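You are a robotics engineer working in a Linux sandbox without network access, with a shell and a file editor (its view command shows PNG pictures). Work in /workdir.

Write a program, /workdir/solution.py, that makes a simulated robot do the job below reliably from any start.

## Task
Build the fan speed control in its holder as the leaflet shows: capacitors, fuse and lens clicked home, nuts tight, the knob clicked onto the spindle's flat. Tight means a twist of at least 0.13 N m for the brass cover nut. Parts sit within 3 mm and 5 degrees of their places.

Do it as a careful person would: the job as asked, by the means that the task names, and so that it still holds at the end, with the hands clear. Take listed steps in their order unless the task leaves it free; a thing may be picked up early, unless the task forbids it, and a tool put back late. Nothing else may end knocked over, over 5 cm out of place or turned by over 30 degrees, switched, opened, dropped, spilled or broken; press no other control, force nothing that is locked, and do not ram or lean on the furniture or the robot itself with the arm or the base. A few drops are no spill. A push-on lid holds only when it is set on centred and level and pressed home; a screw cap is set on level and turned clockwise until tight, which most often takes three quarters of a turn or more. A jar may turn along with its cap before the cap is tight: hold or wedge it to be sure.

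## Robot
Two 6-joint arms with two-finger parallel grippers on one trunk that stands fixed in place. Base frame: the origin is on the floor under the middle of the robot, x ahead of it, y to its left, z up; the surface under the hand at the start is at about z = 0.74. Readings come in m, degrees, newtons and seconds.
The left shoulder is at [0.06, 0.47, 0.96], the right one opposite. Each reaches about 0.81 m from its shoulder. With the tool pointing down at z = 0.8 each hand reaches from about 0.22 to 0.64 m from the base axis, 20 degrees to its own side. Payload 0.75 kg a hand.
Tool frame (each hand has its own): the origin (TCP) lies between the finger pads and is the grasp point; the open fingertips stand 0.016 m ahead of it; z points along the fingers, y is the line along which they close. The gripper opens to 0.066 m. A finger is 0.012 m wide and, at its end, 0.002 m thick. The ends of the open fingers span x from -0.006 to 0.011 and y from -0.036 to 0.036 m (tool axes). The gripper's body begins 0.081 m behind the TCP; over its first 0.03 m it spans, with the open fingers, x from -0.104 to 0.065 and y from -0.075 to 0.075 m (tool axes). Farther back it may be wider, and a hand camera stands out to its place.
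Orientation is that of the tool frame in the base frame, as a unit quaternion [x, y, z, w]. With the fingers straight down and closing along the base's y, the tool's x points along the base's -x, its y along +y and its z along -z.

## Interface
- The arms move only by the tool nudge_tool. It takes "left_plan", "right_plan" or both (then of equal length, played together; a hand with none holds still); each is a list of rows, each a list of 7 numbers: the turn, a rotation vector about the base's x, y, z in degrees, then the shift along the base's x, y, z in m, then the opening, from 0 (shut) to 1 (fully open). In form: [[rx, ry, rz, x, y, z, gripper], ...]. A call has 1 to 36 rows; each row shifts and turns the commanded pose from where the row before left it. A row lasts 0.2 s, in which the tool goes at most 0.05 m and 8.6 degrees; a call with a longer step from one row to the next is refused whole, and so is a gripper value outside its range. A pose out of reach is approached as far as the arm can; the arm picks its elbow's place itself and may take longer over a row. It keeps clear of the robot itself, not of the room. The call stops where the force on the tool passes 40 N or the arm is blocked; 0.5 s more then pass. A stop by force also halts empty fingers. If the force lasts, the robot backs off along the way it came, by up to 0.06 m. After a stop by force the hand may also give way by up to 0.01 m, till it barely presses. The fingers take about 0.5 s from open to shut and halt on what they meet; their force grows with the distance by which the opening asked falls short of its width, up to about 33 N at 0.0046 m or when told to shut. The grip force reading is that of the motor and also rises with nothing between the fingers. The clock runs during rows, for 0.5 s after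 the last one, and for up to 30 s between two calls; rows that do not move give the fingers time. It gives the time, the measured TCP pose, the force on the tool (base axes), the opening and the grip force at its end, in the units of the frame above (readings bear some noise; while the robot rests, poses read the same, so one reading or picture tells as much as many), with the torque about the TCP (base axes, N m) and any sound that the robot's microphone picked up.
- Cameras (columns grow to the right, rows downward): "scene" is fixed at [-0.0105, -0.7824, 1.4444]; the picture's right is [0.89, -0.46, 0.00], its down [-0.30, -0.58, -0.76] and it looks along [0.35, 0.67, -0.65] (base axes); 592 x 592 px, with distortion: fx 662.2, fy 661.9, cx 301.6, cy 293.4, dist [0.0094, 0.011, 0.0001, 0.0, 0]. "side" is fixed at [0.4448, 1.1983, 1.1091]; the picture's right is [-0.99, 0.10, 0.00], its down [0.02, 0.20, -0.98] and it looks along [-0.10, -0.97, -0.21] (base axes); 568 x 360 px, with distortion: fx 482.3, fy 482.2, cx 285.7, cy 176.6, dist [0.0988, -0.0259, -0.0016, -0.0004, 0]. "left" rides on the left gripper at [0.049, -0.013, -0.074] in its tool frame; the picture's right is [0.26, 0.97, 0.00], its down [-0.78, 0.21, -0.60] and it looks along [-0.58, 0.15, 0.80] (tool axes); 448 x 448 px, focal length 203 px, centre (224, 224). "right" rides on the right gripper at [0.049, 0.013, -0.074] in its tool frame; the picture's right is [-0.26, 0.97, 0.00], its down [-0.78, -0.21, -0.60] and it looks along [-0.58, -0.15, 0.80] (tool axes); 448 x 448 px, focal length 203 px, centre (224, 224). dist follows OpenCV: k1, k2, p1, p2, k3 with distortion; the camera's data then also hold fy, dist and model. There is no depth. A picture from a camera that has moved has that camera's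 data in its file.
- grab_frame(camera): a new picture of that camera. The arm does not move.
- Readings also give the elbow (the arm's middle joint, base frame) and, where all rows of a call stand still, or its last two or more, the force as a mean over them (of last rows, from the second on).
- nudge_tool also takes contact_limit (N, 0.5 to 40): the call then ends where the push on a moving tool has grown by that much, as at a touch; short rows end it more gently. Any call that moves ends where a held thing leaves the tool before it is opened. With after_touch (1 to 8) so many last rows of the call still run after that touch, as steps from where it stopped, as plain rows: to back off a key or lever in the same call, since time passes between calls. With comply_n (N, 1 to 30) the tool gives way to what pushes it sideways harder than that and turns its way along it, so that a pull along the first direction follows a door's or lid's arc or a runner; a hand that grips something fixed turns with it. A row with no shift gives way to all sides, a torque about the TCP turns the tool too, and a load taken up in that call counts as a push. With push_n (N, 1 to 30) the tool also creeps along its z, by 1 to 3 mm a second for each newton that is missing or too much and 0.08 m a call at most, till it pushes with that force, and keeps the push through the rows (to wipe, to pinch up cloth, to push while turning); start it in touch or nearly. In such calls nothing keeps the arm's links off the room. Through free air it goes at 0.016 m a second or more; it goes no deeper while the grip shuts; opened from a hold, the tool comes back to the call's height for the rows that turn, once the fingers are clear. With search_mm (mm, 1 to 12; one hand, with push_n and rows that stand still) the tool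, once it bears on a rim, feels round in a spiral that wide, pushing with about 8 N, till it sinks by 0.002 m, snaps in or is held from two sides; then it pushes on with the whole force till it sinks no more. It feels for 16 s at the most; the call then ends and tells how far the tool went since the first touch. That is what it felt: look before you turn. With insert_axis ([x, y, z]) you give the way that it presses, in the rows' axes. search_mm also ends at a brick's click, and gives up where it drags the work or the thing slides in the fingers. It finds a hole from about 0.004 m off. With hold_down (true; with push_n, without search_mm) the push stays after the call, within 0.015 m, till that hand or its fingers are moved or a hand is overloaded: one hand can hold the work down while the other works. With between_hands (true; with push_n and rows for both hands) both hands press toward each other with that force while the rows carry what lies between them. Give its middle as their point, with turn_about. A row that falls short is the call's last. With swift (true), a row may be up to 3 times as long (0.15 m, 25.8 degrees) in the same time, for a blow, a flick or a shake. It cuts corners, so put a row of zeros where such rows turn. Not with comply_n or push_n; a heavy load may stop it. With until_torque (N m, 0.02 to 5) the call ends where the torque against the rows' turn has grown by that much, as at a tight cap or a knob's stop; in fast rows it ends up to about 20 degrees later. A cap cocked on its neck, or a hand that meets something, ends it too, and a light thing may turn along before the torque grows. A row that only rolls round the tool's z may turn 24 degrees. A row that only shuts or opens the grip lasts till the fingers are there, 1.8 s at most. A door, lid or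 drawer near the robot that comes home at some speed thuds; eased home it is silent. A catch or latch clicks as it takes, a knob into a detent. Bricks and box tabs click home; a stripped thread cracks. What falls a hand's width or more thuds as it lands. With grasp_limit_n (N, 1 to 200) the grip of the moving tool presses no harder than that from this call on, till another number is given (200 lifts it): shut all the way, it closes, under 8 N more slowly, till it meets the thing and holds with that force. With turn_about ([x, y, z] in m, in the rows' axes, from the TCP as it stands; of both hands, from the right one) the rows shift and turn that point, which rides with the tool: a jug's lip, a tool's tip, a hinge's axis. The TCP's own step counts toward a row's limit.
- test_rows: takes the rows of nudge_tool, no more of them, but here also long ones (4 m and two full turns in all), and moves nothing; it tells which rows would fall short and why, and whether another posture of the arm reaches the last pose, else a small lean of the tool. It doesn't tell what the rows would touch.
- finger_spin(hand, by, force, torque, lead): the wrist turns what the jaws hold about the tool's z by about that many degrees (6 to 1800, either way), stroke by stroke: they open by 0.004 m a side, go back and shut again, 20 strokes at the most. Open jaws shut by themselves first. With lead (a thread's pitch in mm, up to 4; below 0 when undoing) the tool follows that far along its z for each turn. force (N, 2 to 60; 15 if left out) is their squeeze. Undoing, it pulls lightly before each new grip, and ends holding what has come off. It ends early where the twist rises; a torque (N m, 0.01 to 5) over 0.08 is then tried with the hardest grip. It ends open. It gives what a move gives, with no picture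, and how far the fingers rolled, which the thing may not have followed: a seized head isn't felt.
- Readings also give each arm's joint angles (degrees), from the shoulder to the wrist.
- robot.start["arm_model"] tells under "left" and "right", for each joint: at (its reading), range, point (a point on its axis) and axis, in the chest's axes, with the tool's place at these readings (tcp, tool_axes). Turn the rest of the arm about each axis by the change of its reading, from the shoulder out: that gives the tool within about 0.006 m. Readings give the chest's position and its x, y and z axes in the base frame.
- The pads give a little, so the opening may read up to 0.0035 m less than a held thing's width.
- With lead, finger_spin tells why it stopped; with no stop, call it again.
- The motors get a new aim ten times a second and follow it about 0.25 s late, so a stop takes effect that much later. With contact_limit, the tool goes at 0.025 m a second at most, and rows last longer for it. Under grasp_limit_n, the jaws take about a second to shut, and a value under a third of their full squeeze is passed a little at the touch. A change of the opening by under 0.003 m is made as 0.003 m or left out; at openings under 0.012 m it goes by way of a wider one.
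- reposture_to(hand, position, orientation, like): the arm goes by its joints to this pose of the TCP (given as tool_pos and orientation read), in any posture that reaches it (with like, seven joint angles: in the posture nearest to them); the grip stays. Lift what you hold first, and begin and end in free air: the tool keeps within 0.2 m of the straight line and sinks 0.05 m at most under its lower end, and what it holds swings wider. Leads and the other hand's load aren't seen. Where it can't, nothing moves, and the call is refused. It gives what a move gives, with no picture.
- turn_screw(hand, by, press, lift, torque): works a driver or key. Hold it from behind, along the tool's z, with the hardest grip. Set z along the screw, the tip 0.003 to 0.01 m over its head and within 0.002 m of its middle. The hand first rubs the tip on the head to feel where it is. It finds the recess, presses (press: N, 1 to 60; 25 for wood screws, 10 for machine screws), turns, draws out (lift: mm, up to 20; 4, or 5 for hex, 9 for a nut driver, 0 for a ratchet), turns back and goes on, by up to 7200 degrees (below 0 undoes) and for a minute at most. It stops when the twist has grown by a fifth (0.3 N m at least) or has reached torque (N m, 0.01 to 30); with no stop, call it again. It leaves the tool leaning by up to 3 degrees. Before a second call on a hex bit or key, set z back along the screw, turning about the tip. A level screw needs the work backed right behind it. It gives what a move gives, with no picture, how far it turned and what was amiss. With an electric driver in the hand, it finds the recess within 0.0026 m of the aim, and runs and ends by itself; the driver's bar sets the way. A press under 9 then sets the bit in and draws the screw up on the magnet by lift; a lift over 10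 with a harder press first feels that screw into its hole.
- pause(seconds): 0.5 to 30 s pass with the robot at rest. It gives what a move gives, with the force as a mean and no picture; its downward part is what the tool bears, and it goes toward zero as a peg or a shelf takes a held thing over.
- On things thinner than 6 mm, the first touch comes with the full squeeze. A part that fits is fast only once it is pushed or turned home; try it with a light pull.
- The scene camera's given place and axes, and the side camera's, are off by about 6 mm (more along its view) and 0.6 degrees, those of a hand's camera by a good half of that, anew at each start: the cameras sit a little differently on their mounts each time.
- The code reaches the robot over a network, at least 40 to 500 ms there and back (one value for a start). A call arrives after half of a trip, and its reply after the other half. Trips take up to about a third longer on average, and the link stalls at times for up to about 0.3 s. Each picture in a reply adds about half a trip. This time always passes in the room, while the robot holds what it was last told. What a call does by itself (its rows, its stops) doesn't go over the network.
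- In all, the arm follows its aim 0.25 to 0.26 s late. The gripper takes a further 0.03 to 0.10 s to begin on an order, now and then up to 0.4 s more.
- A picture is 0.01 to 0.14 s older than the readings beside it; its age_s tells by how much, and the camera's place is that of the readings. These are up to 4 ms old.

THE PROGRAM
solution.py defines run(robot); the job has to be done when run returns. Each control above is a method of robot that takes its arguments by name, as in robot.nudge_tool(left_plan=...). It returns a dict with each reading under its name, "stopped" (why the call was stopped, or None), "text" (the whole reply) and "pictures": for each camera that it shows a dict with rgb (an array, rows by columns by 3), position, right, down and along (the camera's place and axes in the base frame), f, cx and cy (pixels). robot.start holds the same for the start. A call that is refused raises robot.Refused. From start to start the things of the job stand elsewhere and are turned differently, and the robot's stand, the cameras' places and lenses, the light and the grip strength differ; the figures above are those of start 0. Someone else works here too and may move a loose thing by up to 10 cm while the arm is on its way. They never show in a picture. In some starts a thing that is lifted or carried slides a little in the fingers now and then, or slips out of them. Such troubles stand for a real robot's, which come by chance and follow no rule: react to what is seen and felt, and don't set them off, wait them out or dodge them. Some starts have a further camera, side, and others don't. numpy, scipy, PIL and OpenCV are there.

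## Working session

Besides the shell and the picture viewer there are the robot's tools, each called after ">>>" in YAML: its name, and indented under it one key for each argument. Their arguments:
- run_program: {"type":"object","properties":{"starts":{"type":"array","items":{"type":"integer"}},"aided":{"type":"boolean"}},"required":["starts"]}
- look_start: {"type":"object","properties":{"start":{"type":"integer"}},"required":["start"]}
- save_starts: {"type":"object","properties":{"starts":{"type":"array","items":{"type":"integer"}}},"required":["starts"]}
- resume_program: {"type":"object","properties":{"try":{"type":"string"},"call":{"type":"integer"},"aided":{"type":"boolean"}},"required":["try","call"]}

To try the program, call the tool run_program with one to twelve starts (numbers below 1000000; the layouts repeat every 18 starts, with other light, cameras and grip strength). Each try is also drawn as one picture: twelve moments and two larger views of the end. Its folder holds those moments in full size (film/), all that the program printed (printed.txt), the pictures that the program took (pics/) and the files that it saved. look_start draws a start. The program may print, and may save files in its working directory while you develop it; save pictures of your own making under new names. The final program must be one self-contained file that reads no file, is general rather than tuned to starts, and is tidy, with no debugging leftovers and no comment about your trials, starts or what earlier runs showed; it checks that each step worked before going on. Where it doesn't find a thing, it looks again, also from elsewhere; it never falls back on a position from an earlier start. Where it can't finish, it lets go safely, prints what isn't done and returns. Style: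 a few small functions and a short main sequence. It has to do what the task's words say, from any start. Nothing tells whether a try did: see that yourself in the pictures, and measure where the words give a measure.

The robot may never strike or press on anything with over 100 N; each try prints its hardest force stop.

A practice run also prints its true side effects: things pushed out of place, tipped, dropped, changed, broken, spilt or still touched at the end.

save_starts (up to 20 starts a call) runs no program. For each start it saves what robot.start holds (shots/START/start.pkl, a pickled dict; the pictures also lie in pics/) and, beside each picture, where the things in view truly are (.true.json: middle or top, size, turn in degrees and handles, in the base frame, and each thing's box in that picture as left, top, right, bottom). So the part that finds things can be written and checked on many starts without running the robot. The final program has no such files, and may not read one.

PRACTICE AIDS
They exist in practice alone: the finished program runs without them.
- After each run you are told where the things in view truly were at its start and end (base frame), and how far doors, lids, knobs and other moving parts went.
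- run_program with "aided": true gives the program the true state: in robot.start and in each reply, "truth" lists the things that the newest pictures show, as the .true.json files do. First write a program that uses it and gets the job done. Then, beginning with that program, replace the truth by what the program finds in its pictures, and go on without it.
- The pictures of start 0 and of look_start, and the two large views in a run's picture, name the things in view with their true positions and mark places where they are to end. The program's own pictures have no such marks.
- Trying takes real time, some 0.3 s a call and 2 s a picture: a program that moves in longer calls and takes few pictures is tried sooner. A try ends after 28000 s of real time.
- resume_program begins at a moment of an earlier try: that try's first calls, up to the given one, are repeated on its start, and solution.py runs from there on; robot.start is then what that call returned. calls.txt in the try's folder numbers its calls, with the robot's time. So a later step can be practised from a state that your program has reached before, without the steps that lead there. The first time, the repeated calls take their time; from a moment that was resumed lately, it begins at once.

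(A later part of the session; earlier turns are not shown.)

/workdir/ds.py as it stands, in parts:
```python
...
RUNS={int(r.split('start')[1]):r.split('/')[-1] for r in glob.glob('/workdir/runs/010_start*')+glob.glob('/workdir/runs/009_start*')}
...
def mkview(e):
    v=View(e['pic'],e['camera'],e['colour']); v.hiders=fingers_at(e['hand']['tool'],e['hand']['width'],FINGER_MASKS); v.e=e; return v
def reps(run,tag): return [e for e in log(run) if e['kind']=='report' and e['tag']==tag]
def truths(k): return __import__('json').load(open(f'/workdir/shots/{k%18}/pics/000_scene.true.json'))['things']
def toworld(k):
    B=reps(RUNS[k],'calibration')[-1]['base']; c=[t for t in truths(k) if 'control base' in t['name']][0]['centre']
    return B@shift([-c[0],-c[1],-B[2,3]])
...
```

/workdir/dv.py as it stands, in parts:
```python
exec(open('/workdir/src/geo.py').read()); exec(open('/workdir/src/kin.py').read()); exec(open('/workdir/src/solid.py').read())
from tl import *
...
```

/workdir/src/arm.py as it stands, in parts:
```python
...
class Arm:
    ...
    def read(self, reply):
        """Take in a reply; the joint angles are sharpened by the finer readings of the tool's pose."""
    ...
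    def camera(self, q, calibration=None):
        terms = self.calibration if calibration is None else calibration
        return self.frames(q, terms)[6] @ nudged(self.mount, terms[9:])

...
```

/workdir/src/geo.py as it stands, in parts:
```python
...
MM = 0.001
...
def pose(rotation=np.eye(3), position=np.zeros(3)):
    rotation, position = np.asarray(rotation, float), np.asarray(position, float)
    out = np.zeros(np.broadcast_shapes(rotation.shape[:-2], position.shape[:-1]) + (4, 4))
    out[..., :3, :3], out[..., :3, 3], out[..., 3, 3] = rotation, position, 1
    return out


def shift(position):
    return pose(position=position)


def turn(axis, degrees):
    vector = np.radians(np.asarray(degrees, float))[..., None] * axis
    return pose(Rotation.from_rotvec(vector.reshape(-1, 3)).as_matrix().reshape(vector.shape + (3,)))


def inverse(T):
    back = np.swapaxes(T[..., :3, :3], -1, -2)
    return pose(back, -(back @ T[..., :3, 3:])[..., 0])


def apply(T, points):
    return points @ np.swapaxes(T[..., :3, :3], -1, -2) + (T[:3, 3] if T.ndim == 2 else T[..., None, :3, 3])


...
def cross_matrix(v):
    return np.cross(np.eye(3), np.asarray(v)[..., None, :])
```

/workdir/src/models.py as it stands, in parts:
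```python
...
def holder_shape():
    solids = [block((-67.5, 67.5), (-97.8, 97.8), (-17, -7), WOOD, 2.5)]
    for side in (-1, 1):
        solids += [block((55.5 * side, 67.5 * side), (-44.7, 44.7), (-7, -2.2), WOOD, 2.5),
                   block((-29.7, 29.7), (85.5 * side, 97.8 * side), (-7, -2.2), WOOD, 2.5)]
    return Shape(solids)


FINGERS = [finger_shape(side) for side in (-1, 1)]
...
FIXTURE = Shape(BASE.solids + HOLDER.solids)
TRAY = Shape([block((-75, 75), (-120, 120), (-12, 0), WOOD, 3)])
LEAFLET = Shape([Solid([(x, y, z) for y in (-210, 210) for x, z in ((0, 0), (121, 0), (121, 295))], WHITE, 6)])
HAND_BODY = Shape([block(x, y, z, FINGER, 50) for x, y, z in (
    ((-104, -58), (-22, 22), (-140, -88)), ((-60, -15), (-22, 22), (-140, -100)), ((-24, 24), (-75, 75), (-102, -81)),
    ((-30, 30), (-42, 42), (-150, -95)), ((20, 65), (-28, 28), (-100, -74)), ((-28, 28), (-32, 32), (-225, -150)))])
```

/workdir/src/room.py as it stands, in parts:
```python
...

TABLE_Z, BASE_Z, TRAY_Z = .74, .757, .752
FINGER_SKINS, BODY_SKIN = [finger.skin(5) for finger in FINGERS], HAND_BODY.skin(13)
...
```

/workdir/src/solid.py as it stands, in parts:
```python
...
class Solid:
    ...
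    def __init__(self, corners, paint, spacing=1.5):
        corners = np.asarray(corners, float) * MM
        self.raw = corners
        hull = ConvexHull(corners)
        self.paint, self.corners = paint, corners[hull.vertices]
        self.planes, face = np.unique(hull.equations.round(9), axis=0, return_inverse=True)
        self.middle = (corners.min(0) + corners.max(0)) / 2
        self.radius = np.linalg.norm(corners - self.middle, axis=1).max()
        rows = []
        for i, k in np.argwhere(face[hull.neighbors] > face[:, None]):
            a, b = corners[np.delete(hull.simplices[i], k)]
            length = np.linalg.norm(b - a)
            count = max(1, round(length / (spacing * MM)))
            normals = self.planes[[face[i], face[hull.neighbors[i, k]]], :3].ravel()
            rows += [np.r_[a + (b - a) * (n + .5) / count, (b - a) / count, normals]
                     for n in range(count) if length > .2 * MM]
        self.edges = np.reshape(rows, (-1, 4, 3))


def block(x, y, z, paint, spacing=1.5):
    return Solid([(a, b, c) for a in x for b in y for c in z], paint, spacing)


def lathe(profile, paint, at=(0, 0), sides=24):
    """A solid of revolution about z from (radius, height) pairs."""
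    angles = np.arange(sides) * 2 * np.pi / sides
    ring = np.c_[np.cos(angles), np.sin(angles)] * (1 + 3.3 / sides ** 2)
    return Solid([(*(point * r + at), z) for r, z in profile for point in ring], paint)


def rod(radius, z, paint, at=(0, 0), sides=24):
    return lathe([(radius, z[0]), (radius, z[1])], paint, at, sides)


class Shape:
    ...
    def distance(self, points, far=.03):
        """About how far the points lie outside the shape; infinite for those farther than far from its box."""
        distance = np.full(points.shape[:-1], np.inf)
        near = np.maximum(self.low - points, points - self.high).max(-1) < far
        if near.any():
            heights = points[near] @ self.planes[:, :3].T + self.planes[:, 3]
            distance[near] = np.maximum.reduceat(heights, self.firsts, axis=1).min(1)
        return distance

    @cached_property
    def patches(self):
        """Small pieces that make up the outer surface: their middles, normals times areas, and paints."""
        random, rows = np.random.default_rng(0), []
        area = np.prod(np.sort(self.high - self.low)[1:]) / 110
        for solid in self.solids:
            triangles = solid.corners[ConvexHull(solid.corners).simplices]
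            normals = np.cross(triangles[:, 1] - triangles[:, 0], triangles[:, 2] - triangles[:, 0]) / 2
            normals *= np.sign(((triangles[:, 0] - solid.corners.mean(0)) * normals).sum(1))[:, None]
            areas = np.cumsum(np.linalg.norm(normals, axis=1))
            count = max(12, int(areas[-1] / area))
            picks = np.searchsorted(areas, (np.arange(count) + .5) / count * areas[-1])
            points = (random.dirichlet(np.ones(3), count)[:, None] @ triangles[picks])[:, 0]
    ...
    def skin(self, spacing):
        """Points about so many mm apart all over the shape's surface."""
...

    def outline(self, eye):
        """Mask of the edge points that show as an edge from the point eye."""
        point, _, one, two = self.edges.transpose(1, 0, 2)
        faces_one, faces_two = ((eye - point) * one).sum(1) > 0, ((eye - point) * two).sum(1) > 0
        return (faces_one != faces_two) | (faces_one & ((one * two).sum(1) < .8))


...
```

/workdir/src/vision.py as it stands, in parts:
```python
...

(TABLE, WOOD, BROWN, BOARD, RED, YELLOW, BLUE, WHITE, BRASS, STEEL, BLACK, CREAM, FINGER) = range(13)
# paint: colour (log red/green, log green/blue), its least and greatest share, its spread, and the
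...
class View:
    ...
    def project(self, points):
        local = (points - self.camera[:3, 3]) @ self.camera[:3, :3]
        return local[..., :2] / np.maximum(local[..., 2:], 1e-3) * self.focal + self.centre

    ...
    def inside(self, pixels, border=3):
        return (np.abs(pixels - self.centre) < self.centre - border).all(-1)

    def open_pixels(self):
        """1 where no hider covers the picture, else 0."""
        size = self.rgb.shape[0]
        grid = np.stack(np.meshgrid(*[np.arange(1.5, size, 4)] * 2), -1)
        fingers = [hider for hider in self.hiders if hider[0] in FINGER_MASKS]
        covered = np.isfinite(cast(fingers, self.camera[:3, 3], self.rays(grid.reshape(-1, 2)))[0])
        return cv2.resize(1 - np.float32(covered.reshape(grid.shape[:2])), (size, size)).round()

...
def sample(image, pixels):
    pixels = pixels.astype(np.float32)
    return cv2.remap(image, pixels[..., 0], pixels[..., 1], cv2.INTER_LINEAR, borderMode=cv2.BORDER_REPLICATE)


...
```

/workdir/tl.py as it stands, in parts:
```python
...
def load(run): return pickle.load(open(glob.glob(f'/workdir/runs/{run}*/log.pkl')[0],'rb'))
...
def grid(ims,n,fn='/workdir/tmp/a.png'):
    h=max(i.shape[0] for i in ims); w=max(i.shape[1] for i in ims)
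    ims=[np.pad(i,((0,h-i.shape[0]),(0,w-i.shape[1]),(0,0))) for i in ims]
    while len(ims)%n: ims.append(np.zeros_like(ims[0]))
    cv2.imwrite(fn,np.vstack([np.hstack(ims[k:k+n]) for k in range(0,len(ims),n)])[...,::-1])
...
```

```bash
cd /workdir && cat src/setup.py dev.py tmp/e8.py mk py
```

```text
# ---------------------------------------------------------------- getting to know the hands and the table

CHART_STEP = 3 * MM
CHART = np.stack(np.meshgrid(np.arange(.12, .9, CHART_STEP), np.arange(-.75, .75, CHART_STEP), indexing='ij'), -1)


def chart(views, paints, height):
    """Maps from above of how much the plane at this height looks like each paint, and of where it was seen."""
    points = np.dstack([CHART, np.full(CHART.shape[:2], height)])
    total = 0
    for view in views:
        pixels = view.project(points)
        layers = np.dstack([sample(view.likeness(paint), pixels) for paint in paints] + [np.ones(pixels.shape[:2])])
        total = total + layers * (sample(view.open_pixels(), pixels) * view.inside(pixels))[..., None]
    return np.float32(total / np.maximum(total[..., -1:], 1))


def spot(views, shape, paints, height, yaws, level=0.):
    """The level pose at which the shape's top view best matches the charts, and the share of it that does."""
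    maps = chart(views, paints, height + level)
    half = int(np.linalg.norm((shape.high - shape.low)[:2]) / 2 / CHART_STEP) + 6
    grid = np.dstack([*np.mgrid[-half:half + 1, -half:half + 1] * CHART_STEP, np.full((2 * half + 1,) * 2, -50.)])
    middle = shift(shape.middle * [1, 1, 0])
    top = cast([(shape, inverse(middle))], 50 * Z, unit(grid.reshape(-1, 3)))[1].reshape(grid.shape[:2])
    masks = np.float32([top == paint for paint in paints])
    stamps = np.dstack([mask - (cv2.dilate(mask, np.ones((9, 9))) - mask) * .7 for mask in masks])
    maps = np.pad(maps[..., :-1] - .15 * maps[..., -1:], ((half, half), (half, half), (0, 0)))
    best = (-np.inf,)
    for yaw in yaws:
        turned = cv2.warpAffine(stamps, cv2.getRotationMatrix2D((half, half), float(yaw), 1), top.shape)
        scores = cv2.matchTemplate(maps, turned, cv2.TM_CCORR)
        best = max(best, (scores.max(), yaw, np.unravel_index(scores.argmax(), scores.shape)))
    return shift(np.r_[CHART[best[2]], height]) @ turn(Z, best[1]) @ inverse(middle), best[0] / masks.sum()


def find_mount(arm, views):
    """Fit the camera's place on the hand to the fingers' edges in (view, opening) pairs."""
    tool, eye = arm.tool, (arm.tool @ arm.mount)[:3, :3]
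    blades = []
    for view, width in views:
        view.camera, view.hiders = tool @ arm.mount, []
        blades.append(Shape([Solid(finger.solids[0].corners / MM + side * width / 2 / MM * Y, FINGER)
                             for finger, side in zip(FINGERS, (-1, 1))]))
    fits = [refine([view for view, _ in views], blades, shift(depth * MM * eye[:, 2]) @ tool, spread(8, .25),
                   (16, 11, 7, 4, 3, 2, 1.5), tool) for depth in (-8, 0, 8)]
    fitted, _, share = max(fits, key=lambda fit: fit[2])
    arm.mount = inverse(fitted) @ tool @ arm.mount
    return share


def sight_base(room, arm, base_spread, yaws):
    """Look at the base and, if it shows well, improve the arm's calibration with it."""
    view = arm.look()
    guess, match = spot([view], FIXTURE, (BROWN, BOARD, WOOD), BASE_Z, yaws)
    T, information, share = refine([view], FIXTURE, guess, spread(15, 4), (12, 9, 6, 4, 3, 2, 1.5, 1.5))
    report('sight', arm.side, match, share, view=view, T=T)
    if match < .2 or share < .4:
        return False
    trust = np.linalg.inv(np.linalg.inv(information + spread(15, 4)) + np.linalg.inv(spread(.4, .15)))
    arm.sightings.append((arm.q, inverse(view.camera) @ T, trust))
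    base = arm.recalibrate(room.pose_of('base') if 'base' in room.things else guess, base_spread)
    room.things['base'] = (FIXTURE, base)
    return True


def lookouts(arm, target, distance, headings, tilts, flips, row=-.45):
    """Tool poses from which the camera has the target at this distance, in the free part of its picture."""
    heading, tilt, flip = np.array(list(product(headings, tilts, flips)), float).T
    return hand_pose(target, heading, tilt, flip) @ shift(-apply(arm.mount, distance * unit(np.array([0, row, 1]))))


def first_look(room, arm):
    """Find the base and the camera's place on the hand, from well above the table."""
    for x, y, tilt in ((.3, .02, 15), (.38, .02, 25), (.28, .15, 5), (.33, -.1, 20), (.4, .2, 20)):
        room.travel(arm, arm.joints(hand_pose([x, y * arm.sign, 1.], 0, tilt)))
        if not arm.sightings:
            views = []
            for width in (.03, FULL_WIDTH):
                arm.grip(width)
                views.append((arm.look(), arm.width))
            share = find_mount(arm, views)
            for view, _ in views: report('mount', arm.side, share, step_between(MOUNT0[arm.side], arm.mount) * 1e3, view=view, mount=MOUNT0[arm.side])
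        if sight_base(room, arm, .05 if arm is room.arms[0] else 0, range(-180, 180, 6)):
            return
    raise Setback('the base is not to be seen')


def calibrate(room, arm):
    """Look at the base from postures that differ as much as they can."""
    base = room.pose_of('base')
    yaw = np.degrees(np.arctan2(base[1, 0], base[0, 0]))
    poses = np.concatenate([lookouts(arm, base[:3, 3], distance, range(-90, 91, 15), (10, 25, 40, 55), (0, 180), -.55)
                            for distance in (.2, .25)])
    q = arm.joints(poses)
    q = q[(strain(q) < .6) & (poses[:, 2, 3] > .85)]
    q = q[room.clearance(arm, q, FULL_WIDTH) > 18 * MM]
    tour = [arm.q]
    for _ in range(8):
        gaps = np.linalg.norm((q[:, None] - tour) * [2, 1, 1, 1, 1.5, .4], axis=2).min(1)
        tour.append(q[gaps.argmax()])
    for goal in sorted(tour[1:], key=lambda q: abs(q[5] - arm.q[5])):
        room.travel(arm, goal)
        sight_base(room, arm, .05 if arm is room.arms[0] else 0, yaw + np.arange(-8, 9, 4))


def look_at(room, arm, target, distance, unlike=(), row=-.45):
    """A picture of the target from as straight above as the arm can, or from a new side; None if out of reach."""
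    poses = lookouts(arm, target, distance, range(-180, 180, 15), range(0, 56, 9), (0, 180), row)
    q = arm.joints(poses)
    sights = unit(target - (poses @ arm.mount)[:, :3, 3])
    cost = strain(q) + 2 * (1 + sights[:, 2]) + np.abs(q - arm.q).max(1) / 250
    for view in unlike:
        cost += 3 * np.exp(-(np.linalg.norm(sights - unit(target - view.camera[:3, 3]), axis=1) / .45) ** 2)
    for k in np.argsort(cost)[:60]:
        if np.isfinite(cost[k]) and room.clearance(arm, q[k], arm.opening, arm.load)[0] > 10 * MM:
            room.take_turn(arm)
            if room.route(arm, q[k]) is not None:
                room.travel(arm, q[k])
                return arm.look()
    return None


def survey(room, arm):
    """Pictures of the arm's half of the table."""
    views = []
    for k, across in enumerate((.02, .17, .32, .47)):
        for ahead in (-.11, .05)[::(-1) ** k]:
            view = look_at(room, arm, room.pose_of('base')[:3, 3] + [ahead, across * arm.sign, 0], .22)
            views += [view] if view else []
    return views


import pickle, time
np.set_printoptions(suppress=True, linewidth=200, precision=2)
LOG = []
QUIET = {'sight', 'survey', 'close', 'mount'}
def report(*words, view=None, **data):
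    if words[0] not in QUIET: print('%5.0f' % CLOCK[0], *[round(float(w), 2) if isinstance(w, (float, np.floating)) else w for w in words])
    if view is not None or data:
        entry = dict(kind='report', tag=words[0], words=words, t=CLOCK[0], **data)
        if view is not None:
            entry.update(pic=view.picture, camera=view.camera, colour=view.table_colour, hand=view.hand, truth=view.truth)
        LOG.append(entry)
CLOCK, TRUTH = [0.], [None]
MOUNT0 = {}
_View_init, _look, _read, _Arm_init = View.__init__, Arm.look, Arm.read, Arm.__init__
def _vi(self, picture, *a):
    _View_init(self, picture, *a); self.picture = picture
View.__init__ = _vi
class _Spy:
    def __init__(s, robot): s._r = robot
    def __getattr__(s, n):
        f = getattr(s._r, n)
        if not callable(f) or isinstance(f, type): return f
        def g(**k):
            r = f(**k); CLOCK[0] = r.get('clock', CLOCK[0]) or CLOCK[0]; TRUTH[0] = r.get('truth') or TRUTH[0]; return r
        return g
def _ai(self, robot, side):
    _Arm_init(self, _Spy(robot), side); MOUNT0[side] = self.mount; TRUTH[0] = robot.start.get('truth')
Arm.__init__ = _ai
def _lk(self):
    v = _look(self); v.hand = dict(side=self.side, tool=self.tool, width=self.width, q=self.q); v.truth = TRUTH[0]; return v
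Arm.look = _lk
def _rd(self, reply):
    _read(self, reply)
    heard = [l for l in self.text.split('\n') if 'sound' in l.lower() or 'heard' in l.lower()]
    if heard: print('%5.0f' % CLOCK[0], 'SOUND', heard)
    if hasattr(self, 'mount'): LOG.append(dict(kind='move', h=self.side, q=self.q, aim=self.aim, T=self.tool, F=self.force, w=self.width, t=CLOCK[0]))
Arm.read = _rd
def dump(): pickle.dump(LOG, open('log.pkl', 'wb'))
def truth(name, tr=None):
    tr = tr or TRUTH[0]; tr = tr['things'] if isinstance(tr, dict) else tr
    return [t for t in tr if name in t['name']]
def true_boxes(room, robot):
    for k, t in enumerate(truth('', robot.start['truth'])):
        if 'speed control' in t['name'] and 'board' not in t['name']: continue
        s = np.array(t['size']) * 500; lo, hi = np.array(t['foot_top_z']) * 1000
        if t['tilt'] > 5: s[:] = s.max()
        sh = Shape([block((-s[0], s[0]), (-s[1], s[1]), (lo, hi), WHITE, 50)])
        room.things[t['name'] + str(k)] = (sh, shift([*t['centre'][:2], 0]) @ turn(Z, t['yaw']))
def run(robot):
    t0 = time.time()
    room = Room(robot)
    try:
        for arm in room.arms[::-1]:
            arm.anchor()
        lf = truth('leaflet', robot.start['truth'])[0]
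        for arm in room.arms:
            room.take_turn(arm)
            first_look(room, arm)
            room.things['leaflet'] = (Shape([Solid([(x, y, z) for y in (-320, 320) for x, z in ((0, 0), (121, 0), (121, 295))], WHITE, 600)]), room.pose_of('base') @ shift([.085, 0, -.017]))
            room.things['wall'] = (WALL, room.pose_of('leaflet'))
            calibrate(room, arm)
            report('calibration', arm.side, arm.calibration * np.r_[[1] * 6, [1e3] * 6, [57] * 3], room.pose_of('base')[:2, 3] * 1e3, room.pose_of('base')[1, 0] * 57.3, sightings=arm.sightings, cal=arm.calibration, mount=arm.mount, base=room.pose_of('base'))
            for view in survey(room, arm):
                report('survey', arm.side, view=view)
        del room.things['unexplored']
        true_boxes(room, robot)
        room.things['leaflet'] = (LEAFLET, shift([lf['centre'][0] - .062, lf['centre'][1], .74]))
        parts = [t for t in truth('', robot.start['truth']) if 'speed control' not in t['name'] and 'board' not in t['name'] and 'switch' not in t['name'] and abs(t['centre'][1]) < .6]
        for t in sorted(parts, key=lambda t: -t['centre'][1]):
            arm = room.arms[t['centre'][1] > 0]; views = []
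            for k in range(3):
                view = look_at(room, arm, np.array(t['centre']), .2 if 'cream' in t['name'] else .125 if k else .15, views, -.3)
                if view: views.append(view); report('close', t['name'], view=view, thing=t)
    finally:
        dump(); print('real', time.time() - t0)
#!/bin/bash
# mk extra... : src files in order + extras -> solution.py
cd /workdir; cat $(for f in $(cat order); do echo src/$f.py; done) "$@" > solution.py; python -m py_compile solution.py && wc -l solution.py
#!/bin/bash
cd /workdir
OMP_NUM_THREADS=1 OPENBLAS_NUM_THREADS=1 PYTHONPATH=/workdir:$PYTHONPATH python "$@"
```

```bash
cd /workdir && cat specs.py ds.py d2.py tl.py; cat tmp/f1.py
```

```text
from ds import *
UNK=-1
def cap(g,paint): return [block((-g['w']/2,g['w']/2),(-g['t']/2,g['t']/2),(0,g['h']),paint)]+[lathe([(g['r'],0),(g['r'],-g['l']+1),(g['r']*.5,-g['l'])],STEEL,(s*g['s']/2,0),8) for s in(-1,1)]
def disc(g):
    return [rod(g['R'],(0,g['h']),WHITE,sides=40),rod(g['ri'],(g['h']-.1,g['h']+.03),UNK),rod(g['rk'],(g['h']-.1,g['h']+.03),UNK,(-g['xk'],0),12)]+[rod(g['rc'],(g['h']-.1,g['h']+g['hc']),BRASS,(g['Rc']*np.cos(np.radians(g['a']*k)),g['Rc']*np.sin(np.radians(g['a']*k))),16) for k in range(-2,3)]
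SPECS=dict(
 blue=(lambda g:cap(g,BLUE),dict(w=34,t=14,h=24,s=24,r=1.1,l=6),('w',)),
 yellow=(lambda g:cap(g,YELLOW),dict(w=30,t=12,h=21,s=20,r=1.1,l=6),('w',)),
 red=(lambda g:cap(g,RED),dict(w=26,t=11,h=18,s=16,r=1.1,l=6),('w',)),
 fuse=(lambda g:cap(g,WHITE)+[block((-g['w2']/2,g['w2']/2),(-g['t2']/2,g['t2']/2),(g['h'],g['h2']),WHITE)],dict(w=34,t=13,h=8.5,s=21,r=1.1,l=6,w2=26,t2=9,h2=21),('w',)),
 nut=(lambda g:[rod(g['r'],(0,g['a']),BRASS),lathe([(g['R']-.8,g['a']),(g['R'],g['a']+1),(g['R'],g['h']-1),(g['R']-.8,g['h'])],BRASS),rod(g['ri'],(-.03,.1),UNK,sides=12)],dict(r=5.5,a=12,R=8.8,h=24,ri=2.8),('h',)),
 knob=(lambda g:[lathe([(g['R'],0),(g['R'],g['h']-g['c']),(g['R2'],g['h'])],BLACK,sides=32),block((g['x0'],g['x1']),(-g['p'],g['p']),(g['h']-.1,g['h']+.2),WHITE)],dict(R=15.8,R2=14,h=17.7,c=2,x0=3.5,x1=14,p=1.2),('h',)),
 lens=(lambda g:[lathe([(g['R'],0),(g['R'],g['a']),(g['R2'],g['h'])],RED)],dict(R=8,R2=5.5,a=11,h=14),('h',)),
 spring=(lambda g:[rod(g['R'],(0,g['h']),STEEL)],dict(R=6.3,h=16),('h',)),
 disc=(disc,dict(R=27,h=8,ri=6.6,rk=2.6,xk=18.7,rc=3.7,hc=.8,Rc=18.7,a=42),('h',)),
 spindle=(lambda g:[rod(g['r'],(0,g['a']),STEEL,sides=16),rod(g['R'],(g['a'],g['b']),BLACK),rod(g['r'],(g['b'],g['h']),STEEL,sides=16),block((g['R']-.5,g['x']),(-g['y'],g['y']),(g['z0'],g['z1']),BRASS)],dict(r=3,a=9,R=8,b=17,h=59,x=22,y=3,z0=10,z1=11),('h',)),
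 cover=(lambda g:[block((-g['x'],g['x']),(-g['y'],g['y']),(0,g['h']),CREAM,3),rod(g['R'],(g['h'],g['h2']),CREAM,(0,g['by']),40),rod(g['ri'],(g['h2']-.1,g['h2']+.03),UNK,(0,g['by']),16),rod(g['rs'],(g['h'],g['hs']),CREAM,(g['sx'],g['sy']),16)]+[rod(g['rh'],(g['h']-.1,g['h']+.03),BLACK,(s*g['hx'],g['hy']),16) for s in(-1,1)],dict(x=55,y=85,h=39,R=27,h2=46,by=-38,ri=3.6,rs=4,hs=46,sx=12,sy=50,rh=3.4,hx=43.6,hy=8),('y',)),
)
TRUE=dict(red='red film',cover='cream')
UP,FLAT=np.eye(4),turn(X,90)
RESTS=dict(blue=[FLAT],yellow=[FLAT],red=[FLAT],fuse=[FLAT],nut=[turn(X,90),turn(X,180)],knob=[UP],lens=[UP],spring=[UP,FLAT],disc=[UP],spindle=[UP,turn(X,96)],cover=[UP])
def agreement(views,shape,poses):
    points,normals,paints=shape.patches; gain=whole=0
    P=apply(poses,points); N=normals@np.swapaxes(poses[:,:3,:3],1,2)
    for v in views:
        w=np.maximum((unit(v.camera[:3,3]-P)*N).sum(-1),0); pix=v.project(P)
        for p in np.unique(paints[paints>=0]):
            k=paints==p; gain=gain+(w[:,k]*(sample(v.likeness(p),pix[:,k])-.35)).sum(1)*(.3 if p==STEEL else 1)
    return gain
def search(views,shape,rests,p,rng=np.random.default_rng(0)):
    C=shift(-shape.middle); out=[]
    for rest in rests:
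        T=np.array([shift(p+[dx,dy,0])@turn(Z,y)@rest@C for y in range(0,360,15) for dx in(-.004,0,.004) for dy in(-.004,0,.004)])
        s=agreement(views,shape,T).reshape(24,-1); T=T.reshape(24,-1,4,4)[np.arange(24),s.argmax(1)]; s=s.max(1)
        for k in [k for k in np.argsort(-s) if s[k]>=max(s[k-1],s[(k+1)%24])][:3]: out.append(T[k])
    return out
def fit(name,shape,k):
    out=[]
    for p,t,vs in closeups(k,TRUE.get(name,name)):
        if len(vs)<2: continue
        res=[refine(vs,shape,T,spread(5,15),(9,6,4,3,2,1.5,1.5)) for T in search(vs,shape,RESTS[name],p)]
        T,I,q=max(res,key=lambda r:r[2]); out.append(dict(k=k,p=p,t=t,vs=vs,T=T,q=q,alt=sorted([round(r[2],2) for r in res])[::-1]))
    return out
from d2 import *
RUNS={int(r.split('start')[1]):r.split('/')[-1] for r in glob.glob('/workdir/runs/010_start*')+glob.glob('/workdir/runs/009_start*')}
_C={}
def log(run):
    if run not in _C: _C[run]=pickle.load(open(f'/workdir/runs/{run}/log.pkl','rb'))
    return _C[run]
def mkview(e):
    v=View(e['pic'],e['camera'],e['colour']); v.hiders=fingers_at(e['hand']['tool'],e['hand']['width'],FINGER_MASKS); v.e=e; return v
def reps(run,tag): return [e for e in log(run) if e['kind']=='report' and e['tag']==tag]
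def truths(k): return __import__('json').load(open(f'/workdir/shots/{k%18}/pics/000_scene.true.json'))['things']
def toworld(k):
    B=reps(RUNS[k],'calibration')[-1]['base']; c=[t for t in truths(k) if 'control base' in t['name']][0]['centre']
    return B@shift([-c[0],-c[1],-B[2,3]])
def closeups(k,name):
    out={}
    for e in reps(RUNS[k],'close'):
        if name in e['words'][1]: out.setdefault(tuple(e['thing']['centre']),[]).append(e)
    return [(apply(toworld(k),np.array(c)),es[0]['thing'],[mkview(e) for e in es]) for c,es in out.items()]
def crop(v,p,r,s,scene=(),g=.7):
    c=np.clip(v.project(p).round().astype(int),r,448-r); return ov(v,scene,(c[0]-r,c[1]-r,c[0]+r,c[1]+r),s,g)
for f in open('/workdir/order').read().split(): exec(open('/workdir/src/%s.py'%f).read())
from tl import *
def report(*a,**k): pass
def campose(pic):
    u,_,v=np.linalg.svd(np.array([pic[a] for a in('right','down','along')]).T); return pose(u@v,pic['position'])
def mount(h):
    s=1 if h=='right' else -1
    u,_,v=np.linalg.svd([[-.256*s,-.776,-.5765],[.9667,-.2055*s,-.1525*s],[0,-.596,.803]]); return pose(u@v,[.049,.013*s,-.074])
def fingers(T,w,FF=FINGER_MASKS): return [(FF[0],T@shift(-Y*w/2)),(FF[1],T@shift(Y*w/2))]
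TC=np.array([-.11,.25,4.9])
def ov(view,scene,box=None,s=3,g=.7):
    x0,y0,x1,y1=box or (0,0,448,448)
    im=up(gam(view.rgb[y0:y1,x0:x1].astype(np.uint8),g),s).copy()
    for sh,T in scene:
        for a in seen_edges(view,sh,T)[1]: cv2.circle(im,tuple(np.round(((a-[x0,y0]+.5)*s-.5)*16).astype(int)),11,(255,0,255),-1,cv2.LINE_AA,4)
    return im
def fitmount(e):
    v=View(e['pic'],mount(e['h']),TC); w=e['w']
    sh=Shape([Solid(F.solids[0].corners/MM+[0,sg*w/2/MM,0],FINGER) for F,sg in zip(FINGERS,(-1,1))])
    T,_,q=refine([v],sh,np.eye(4),spread(5,.25),(14,10,6,4,2,1.5))
    return inverse(T)@mount(e['h']),q
import pickle,cv2,numpy as np,glob
np.set_printoptions(suppress=True,linewidth=200,precision=4)
def load(run): return pickle.load(open(glob.glob(f'/workdir/runs/{run}*/log.pkl')[0],'rb'))
def pics(run,tag=None): return [e for e in load(run) if e['kind']=='pic' and (tag is None or e['tag']==tag)]
def grid(ims,n,fn='/workdir/tmp/a.png'):
    h=max(i.shape[0] for i in ims); w=max(i.shape[1] for i in ims)
    ims=[np.pad(i,((0,h-i.shape[0]),(0,w-i.shape[1]),(0,0))) for i in ims]
    while len(ims)%n: ims.append(np.zeros_like(ims[0]))
    cv2.imwrite(fn,np.vstack([np.hstack(ims[k:k+n]) for k in range(0,len(ims),n)])[...,::-1])
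def up(im,s): return cv2.resize(im,None,fx=s,fy=s,interpolation=cv2.INTER_CUBIC)
def gam(im,g=0.7): return (255*(im/255.)**g).astype(np.uint8)
from specs import *
import sys,time
R={}
for name in sys.argv[1:]:
    f,g,_=SPECS[name]; sh=Shape(f(g)); t0=time.time()
    R=[r for k in sorted(RUNS) for r in fit(name,sh,k)]
    print(name,round(time.time()-t0),[(r['k'],*map(float,r['alt'][:2])) for r in R])
    pickle.dump([(r['k'],r['p'],r['T'],r['q']) for r in R],open(f'tmp/fit_{name}.pkl','wb'))
```

View /workdir/start0/pics/000_scene.png

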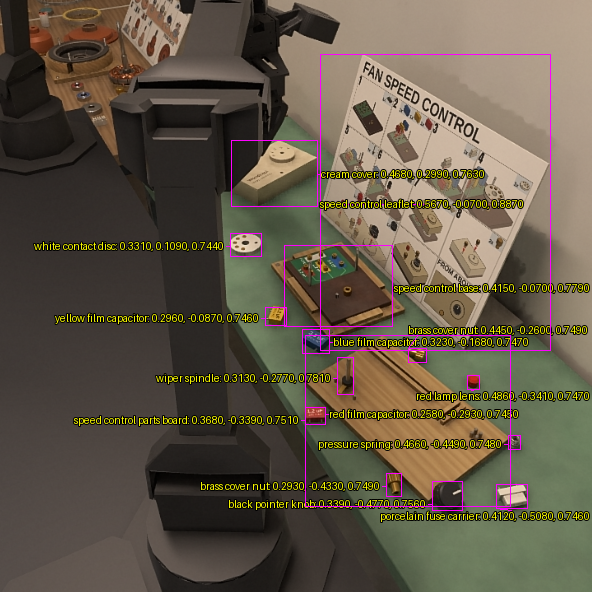

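```bash
cd /workdir && sed -i 's/TABLE_Z, BASE_Z, TRAY_Z = .74, .757, .752/TABLE_Z, BASE_Z, TRAY_Z = .74, .7595, .752/' src/room.py && sed -i 's/(-17, -7), WOOD/(-19, -7), WOOD/' src/models.py && python - <<'E'
import json
for t in json.load(open('/workdir/shots/0/pics/000_scene.true.json'))['things']: print(t)
E
cat > tmp/g1.py <<'E'
from ds import *
ims=[]
for k in (2,4):
    t=[t for t in truths(k) if 'board' in t['name']][0]
    T=toworld(k)@shift([*t['centre'][:2],.752])@turn(Z,t['yaw']); print(t['yaw'],t['size'],t['foot_top_z'])
    es=reps(RUNS[k],'close')+reps(RUNS[k],'survey')
    g=np.dstack([*np.mgrid[-.13:.13:.0004,-.085:.085:.0004],np.zeros((650,425))]) if t['size'][0]>.2 else None
    P=apply(T,g.reshape(-1,3)).reshape(g.shape)
    sc=[]
    for e in es:
        v=mkview(e); pix=v.project(P); ok=sample(v.open_pixels(),pix)*v.inside(pix)
        d=T[:3,3]-v.camera[:3,3]; sc.append((ok.mean()/np.linalg.norm(d),e,d))
    for s,e,d in sorted(sc,key=lambda a:-a[0])[:2]:
        v=mkview(e); ims.append(gam(sample(v.rgb,v.project(P)).astype(np.uint8))); print(apply(inverse(T),v.camera[:3,3])*1e3)
grid(ims,4)
E
./py tmp/g1.py
```

```text
{'name': 'white contact disc', 'centre': [0.331, 0.109, 0.744], 'size': [0.056, 0.053, 0.009], 'yaw': 63.0, 'tilt': 0, 'foot_top_z': [0.74, 0.749], 'box': [230, 233, 261, 256]}
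{'name': 'wiper spindle', 'centre': [0.313, -0.277, 0.781], 'size': [0.016, 0.03, 0.059], 'yaw': 120.0, 'tilt': 0, 'foot_top_z': [0.752, 0.811], 'box': [337, 357, 353, 394]}
{'name': 'pressure spring', 'centre': [0.466, -0.449, 0.748], 'size': [0.013, 0.013, 0.016], 'yaw': -44.0, 'tilt': 0, 'foot_top_z': [0.74, 0.756], 'box': [508, 435, 520, 449]}
{'name': 'cream cover', 'centre': [0.468, 0.299, 0.763], 'size': [0.17, 0.11, 0.047], 'yaw': 19.0, 'tilt': 0, 'foot_top_z': [0.74, 0.787], 'box': [231, 140, 317, 206]}
{'name': 'red film capacitor', 'centre': [0.258, -0.293, 0.745], 'size': [0.026, 0.011, 0.024], 'yaw': 155.0, 'tilt': 90, 'foot_top_z': [0.74, 0.751], 'box': [305, 407, 325, 424]}
{'name': 'yellow film capacitor', 'centre': [0.296, -0.087, 0.746], 'size': [0.03, 0.012, 0.027], 'yaw': 49.0, 'tilt': 90, 'foot_top_z': [0.74, 0.752], 'box': [265, 307, 286, 325]}
{'name': 'blue film capacitor', 'centre': [0.323, -0.168, 0.747], 'size': [0.034, 0.014, 0.03], 'yaw': 113.0, 'tilt': 90, 'foot_top_z': [0.74, 0.754], 'box': [302, 329, 329, 353]}
{'name': 'porcelain fuse carrier', 'centre': [0.412, -0.508, 0.746], 'size': [0.013, 0.034, 0.027], 'yaw': -106.0, 'tilt': 90, 'foot_top_z': [0.74, 0.753], 'box': [496, 484, 527, 508]}
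{'name': 'brass cover nut', 'centre': [0.293, -0.433, 0.749], 'size': [0.018, 0.018, 0.024], 'yaw': -112.0, 'tilt': 90, 'foot_top_z': [0.74, 0.758], 'box': [386, 473, 401, 496]}
{'name': 'brass cover nut', 'centre': [0.445, -0.26, 0.749], 'size': [0.018, 0.018, 0.024], 'yaw': 38.0, 'tilt': 90, 'foot_top_z': [0.738, 0.76], 'box': [408, 348, 426, 362]}
{'name': 'red lamp lens', 'centre': [0.486, -0.341, 0.747], 'size': [0.016, 0.016, 0.014], 'yaw': -94.0, 'tilt': 0, 'foot_top_z': [0.74, 0.754], 'box': [467, 375, 479, 389]}
{'name': 'black pointer knob', 'centre': [0.339, -0.477, 0.756], 'size': [0.032, 0.032, 0.018], 'yaw': -93.0, 'tilt': 33, 'foot_top_z': [0.738, 0.774], 'box': [432, 481, 462, 510]}
{'name': 'speed control base', 'centre': [0.415, -0.07, 0.779], 'size': [0.17, 0.11, 0.059], 'yaw': -90.0, 'tilt': 0, 'foot_top_z': [0.75, 0.809], 'box': [284, 245, 392, 326]}
{'name': 'speed control leaflet', 'centre': [0.567, -0.07, 0.887], 'size': [0.42, 0.121, 0.295], 'yaw': -88.0, 'tilt': 0, 'foot_top_z': [0.74, 1.035], 'box': [320, 54, 550, 350]}
{'name': 'speed control parts board', 'centre': [0.368, -0.339, 0.751], 'size': [0.24, 0.15, 0.022], 'yaw': -80.0, 'tilt': 0, 'foot_top_z': [0.74, 0.762], 'box': [305, 335, 510, 506]}
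-90.0 [0.24, 0.15, 0.022] [0.74, 0.762]
[ 4.6564  3.0965 92.7081]
[ -11.302  -102.5425  144.2175]
-90.0 [0.24, 0.15, 0.022] [0.74, 0.762]
[-39.4614 -28.1833 120.8405]
[72.9713 67.5296 97.0756]
```

View /workdir/tmp/a.png

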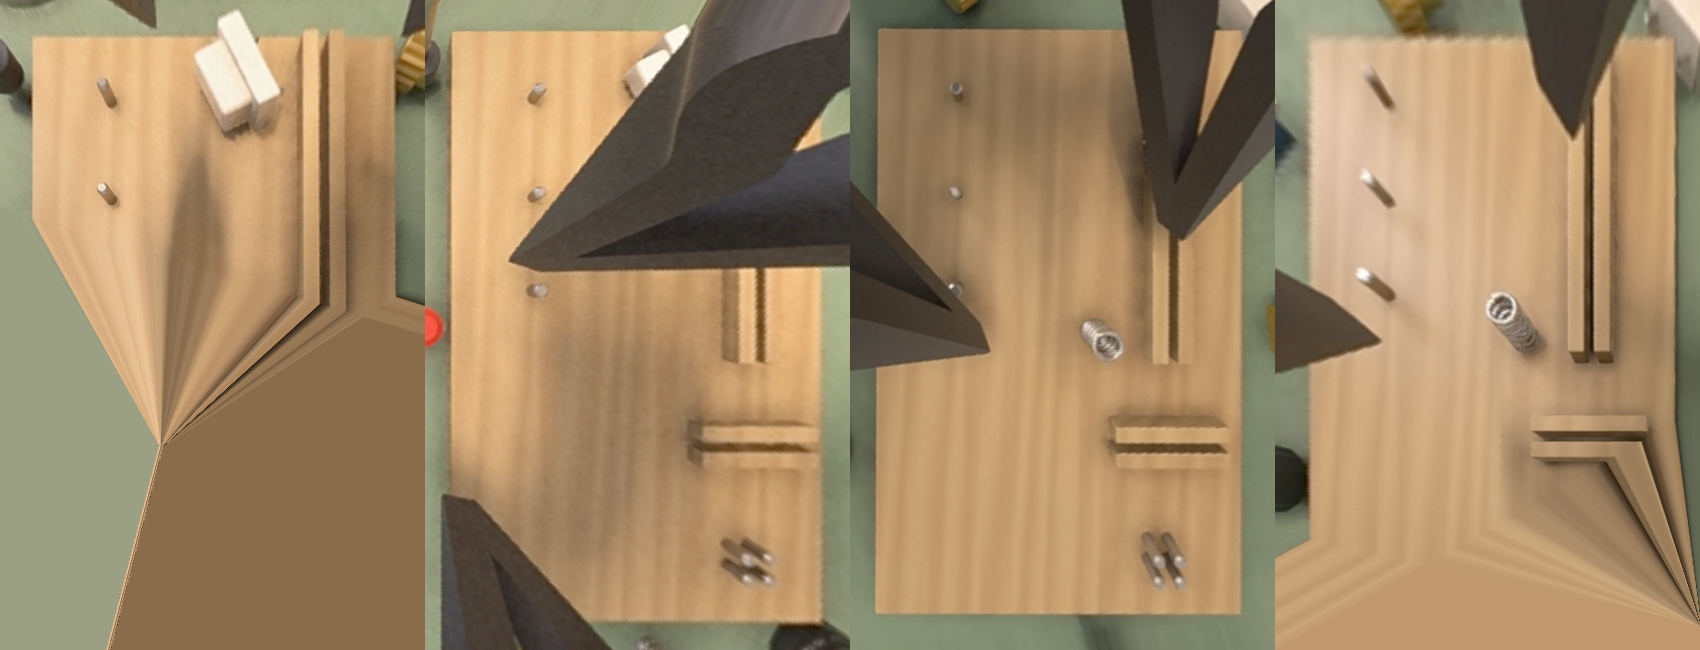

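```bash
cd /workdir && python - <<'E'
import re
s=open('src/models.py').read()
s=s.replace("""TRAY = Shape([block((-75, 75), (-120, 120), (-12, 0), WOOD, 3)])
""","""TRAY = Shape([block((-75, 75), (-120, 120), (-12, 0), WOOD, 3), block((34, 49), (-13, 112), (0, 8), WOOD, 3),
              block((20, 63), (-54, -38.5), (0, 8), WOOD, 3), block((34, 46), (-99, -87), (0, 10), BARE, 50)]
             + [rod(2, (0, 10), STEEL, (-43, y), 8) for y in (14, 54, 94)])
""")
open('src/models.py','w').write(s)
s=open('src/vision.py').read()
s=s.replace("(TABLE, WOOD, BROWN, BOARD, RED, YELLOW, BLUE, WHITE, BRASS, STEEL, BLACK, CREAM, FINGER) = range(13)","BARE, TABLE, WOOD, BROWN, BOARD, RED, YELLOW, BLUE, WHITE, BRASS, STEEL, BLACK, CREAM, FINGER = range(-1, 13)")
open('src/vision.py','w').write(s)
s=open('src/geo.py').read()
s=s.replace("""    vector = np.radians(np.asarray(degrees, float))[..., None] * axis
    return pose(Rotation.from_rotvec(vector.reshape(-1, 3)).as_matrix().reshape(vector.shape + (3,)))
""","""    angle, K = np.radians(np.asarray(degrees, float))[..., None, None], cross_matrix(axis)
    return pose(np.eye(3) + np.sin(angle) * K + (1 - np.cos(angle)) * (K @ K))
""")
s=s.replace("""    return np.cross(np.eye(3), np.asarray(v)[..., None, :])""","""    return np.array([[0, -v[2], v[1]], [v[2], 0, -v[0]], [-v[1], v[0], 0]])""")
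open('src/geo.py','w').write(s)
s=open('src/solid.py').read()
s=s.replace("""    def outline(self, eye):""","""    @cached_property
    def skin_points(self):
        return self.skin(max(3, (self.high - self.low).max() / MM / 16))

    def outline(self, eye):""")
s=s.replace("        self.raw = corners\n","")
open('src/solid.py','w').write(s)
E
grep -n cross_matrix src/*.py
cat > src/parts.py <<'E'


# ---------------------------------------------------------------- the parts, their places and ways to hold them

FINGERTIP = np.array([3.4, 0, 15.5]) * MM
UP, FLAT, DOWN = turn(X, [0, 90, 180])


def pinches(centre, axes, width, depths, cost=0., fitting=True):
    """Grasps that close along the axes round the centre, from all sides: (tool pose, width, cost, good for fitting)."""
    rows = []
    for axis, pitch, flip, depth in product(axes, np.arange(0, 360, 7.5), (0, 180), depths):
        across = np.cross(axis, Z) if abs(axis[2]) < .5 else X
        frame = pose(np.c_[across, axis, np.cross(across, axis)], np.multiply(centre, MM))
        tool = frame @ turn(Y, pitch) @ turn(Z, flip) @ shift(depth * MM * Z - FINGERTIP)
        rows.append((tool, width * MM, cost + .1 * (depths[-1] - depth), fitting))
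    return rows


def level_axes(angles):
    return [turn(Z, angle)[:3, 0] for angle in angles]


class Part:
    """place: its pose on the base. twins: how many turns about z look alike. entry: mm above its place at which it
    first meets the rest. press: the force in N that clicks it home, if it clicks."""

    def __init__(self, name, solids, place, twins, rests, grasps, entry, press=0):
        self.name, self.shape, self.place, self.entry, self.press = name, Shape(solids), place, entry * MM, press
        self.twins, self.rests, self.all_grasps = turn(Z, np.arange(twins) * 360 / twins), rests, grasps
        self.paint = solids[0].paint

    @cached_property
    def grasps(self):
        """Tool poses, widths, costs and fitness for fitting of the grasps in which only the pads touch the part."""
        tools, widths, costs, fitting = (np.array(column) for column in zip(*self.all_grasps))
        points = apply(inverse(tools), self.shape.skin_points)
        free = HAND_BODY.distance(points).min(1) > 4 * MM
        for finger, side in zip(FINGERS, (-1, 1)):
            free &= finger.distance(points - side * (widths[:, None, None] / 2 + 2.5 * MM) * Y, 2 * MM).min(1) > MM
        return tools[free], widths[free], costs[free], fitting[free]

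    def resting(self, rest, position):
        """Its pose when it rests in this way with its middle above the position."""
        centred = rest @ shift(-self.shape.middle)
        return shift(position - apply(centred, self.shape.corners)[:, 2].min() * Z) @ centred


def at(x, y, z, yaw=0):
    return shift(np.array([x, y, z]) * MM) @ turn(Z, yaw)


def plug_body(paint, width, depth, height, span):
    return [block((-width / 2, width / 2), (-depth / 2, depth / 2), (0, height), paint)] + [
        lathe([(.95, 0), (.95, -5), (.5, -6)], STEEL, (x, 0), 8) for x in (-span / 2, span / 2)]


def capacitor(colour, paint, width, depth, height, span, x):
    middle, depths = (0, 0, height / 2), (0, 2, 4.5)
    grasps = pinches(middle, [X], width, depths) + pinches(middle, [Y], depth, depths, .3)
    grasps += pinches(middle, [Z], height, depths, .5, False)
    return Part(f'{colour} capacitor', plug_body(paint, width, depth, height, span), at(x, 42, 7, 90), 2,
                [FLAT, DOWN, turn(Y, 90)], grasps, 6, 25)


def fuse():
    solids = plug_body(WHITE, 33.7, 12.4, 8.8, 22) + [block((-12.8, 12.8), (-3.8, 3.8), (8.8, 20.9), WHITE)]
    grasps = pinches((0, 0, 15.5), [X], 25.6, (0, 2, 4)) + pinches((0, 0, 5.5), [X], 33.7, (0, 2, 4), .2)
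    grasps += pinches((0, 0, 15), [Y], 7.6, (0, 2, 4), .3) + pinches((0, 0, 10), [Z], 20.9, (0, 2, 4), .5, False)
    return Part('fuse', solids, at(0, 71, 7), 2, [FLAT, DOWN, turn(Y, 90)], grasps, 6, 25)


def disc():
    top = (8.3, 8.43)
    solids = [rod(28.1, (0, 8.4), WHITE, sides=40), rod(6.5, top, BARE), rod(2.4, top, BARE, (-19, 0), 12)]
    solids += [rod(3.64, (8.3, 8.7), BRASS, 19 * axis[:2], 16) for axis in level_axes(range(-80, 81, 40))]
    return Part('contact disc', solids, at(0, -38, 0), 1, [UP], pinches((0, 0, 5), level_axes(range(0, 180, 10)), 56.2, (0, 2)), 10)


def spindle():
    solids = [rod(7.9, (8.7, 15.9), BLACK), rod(2.9, (0, 8.7), STEEL, sides=16), rod(2.9, (15.9, 58.5), STEEL, sides=16),
              block((7.4, 22.5), (-3.1, 3.1), (10, 11), BRASS)]
    axes = level_axes(range(0, 180, 15))
    return Part('spindle', solids, at(0, -38, 1.3), 1, [UP] + [turn(X, 96) @ turn(Z, roll) for roll in range(-10, 200, 35)],
                pinches((0, 0, 28), axes, 5.8, (2, 7)), 8.7)


def spring():
    return Part('spring', [rod(6.2, (0, 15.6), STEEL)], at(0, -38, 17.2), 24, [UP, FLAT],
                pinches((0, 0, 8.5), [X], 12.6, (2, 4.5)) + pinches((0, 0, 7.8), [Z], 15.6, (2, 4.5), .5, False), 42.6)


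def cover():
    solids = [block((-55, 55), (-85, 85), (0, 37.8), CREAM, 3), rod(26.8, (37.8, 45.8), CREAM, (0, -38), 40),
              rod(3.3, (45.7, 45.83), BARE, (0, -38), 16), rod(3.7, (37.8, 44.8), CREAM, (12.9, 50.1), 16)]
    solids += [rod(2.8, (37.7, 37.83), BARE, (x, 8), 16) for x in (-44, 44)]
    grasps = sum((pinches((0, -38, 42.7), level_axes([90 + off]), 53.6, (0, 1.5, 3), abs(off) / 30)
                  for off in range(-30, 31, 10)), [])
    return Part('cover', solids, at(0, 0, 0), 1, [UP], grasps, 16)


def nut(name, x):
    solids = [lathe([(8, 11.6), (8.8, 12.6), (8.8, 23), (8, 24)], BRASS), rod(5.45, (0, 11.6), BRASS),
              rod(2.8, (-.03, .1), BARE, sides=12)]
    grasps = pinches((0, 0, 18), [X], 17.6, (2, 4.5, 7)) + pinches((0, 0, 12), [Z], 24, (2, 4.5), .5, False)
    return Part(name, solids, at(x, 8, 37.8), 24, [FLAT, DOWN, UP], grasps, 12.7)


def lens():
    return Part('lens', [lathe([(7.9, 0), (7.9, 10.1), (5.1, 13.7)], RED)], at(12.9, 50.1, 37.8), 24, [UP, FLAT, DOWN],
                pinches((0, 0, 6.5), [X], 15.8, (0, 2, 4.5)), 7, 25)


def knob():
    solids = [lathe([(15.7, 0), (15.7, 15), (13.7, 17.7)], BLACK, sides=32), block((3, 13.7), (-1.3, 1.3), (17.6, 17.9), WHITE)]
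    return Part('knob', solids, at(0, -38, 47), 1, [UP], pinches((0, 0, 8), level_axes(range(0, 180, 10)), 31.4, (2, 5)), 13, 25)


PARTS = [capacitor('blue', BLUE, 33.6, 13.5, 23.7, 24, 28.5), capacitor('yellow', YELLOW, 29.8, 11.4, 20.9, 20, 0),
         capacitor('red', RED, 25.7, 10.4, 17.7, 16, -28.5), fuse(), disc(), spindle(), spring(), cover(),
         nut('near nut', -44), nut('far nut', 44), lens(), knob()]
E
echo "geo kin solid vision models parts arm room setup" > order
cat > tmp/t1.py <<'E'
import time
t=time.time()
from d2 import *
print(time.time()-t)
for p in PARTS:
    t=time.time(); g=p.grasps; print(p.name,len(p.all_grasps),len(g[0]),len(p.shape.skin_points),round(time.time()-t,2))
print([len(s) for s in FINGER_SKINS],len(BODY_SKIN))
E
./py tmp/t1.py
```

```text
src/arm.py:144:            slope[:3] -= cross_matrix(self.tool[:3, :3] @ point) @ slope[3:]
src/geo.py:32:    angle, K = np.radians(np.asarray(degrees, float))[..., None, None], cross_matrix(axis)
src/geo.py:56:def cross_matrix(v):
2.0783374309539795
blue capacitor 864 714 358 0.09
yellow capacitor 864 676 286 0.06
red capacitor 864 612 218 0.04
fuse 1152 600 289 0.08
contact disc 3456 3456 537 0.64
spindle 2304 1409 192 0.12
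spring 384 384 106 0.01
cover 2016 734 530 0.3
near nut 480 480 191 0.03
far nut 480 480 191 0.03
lens 288 288 150 0.01
knob 3456 3456 411 0.35
[538, 538] 542
```

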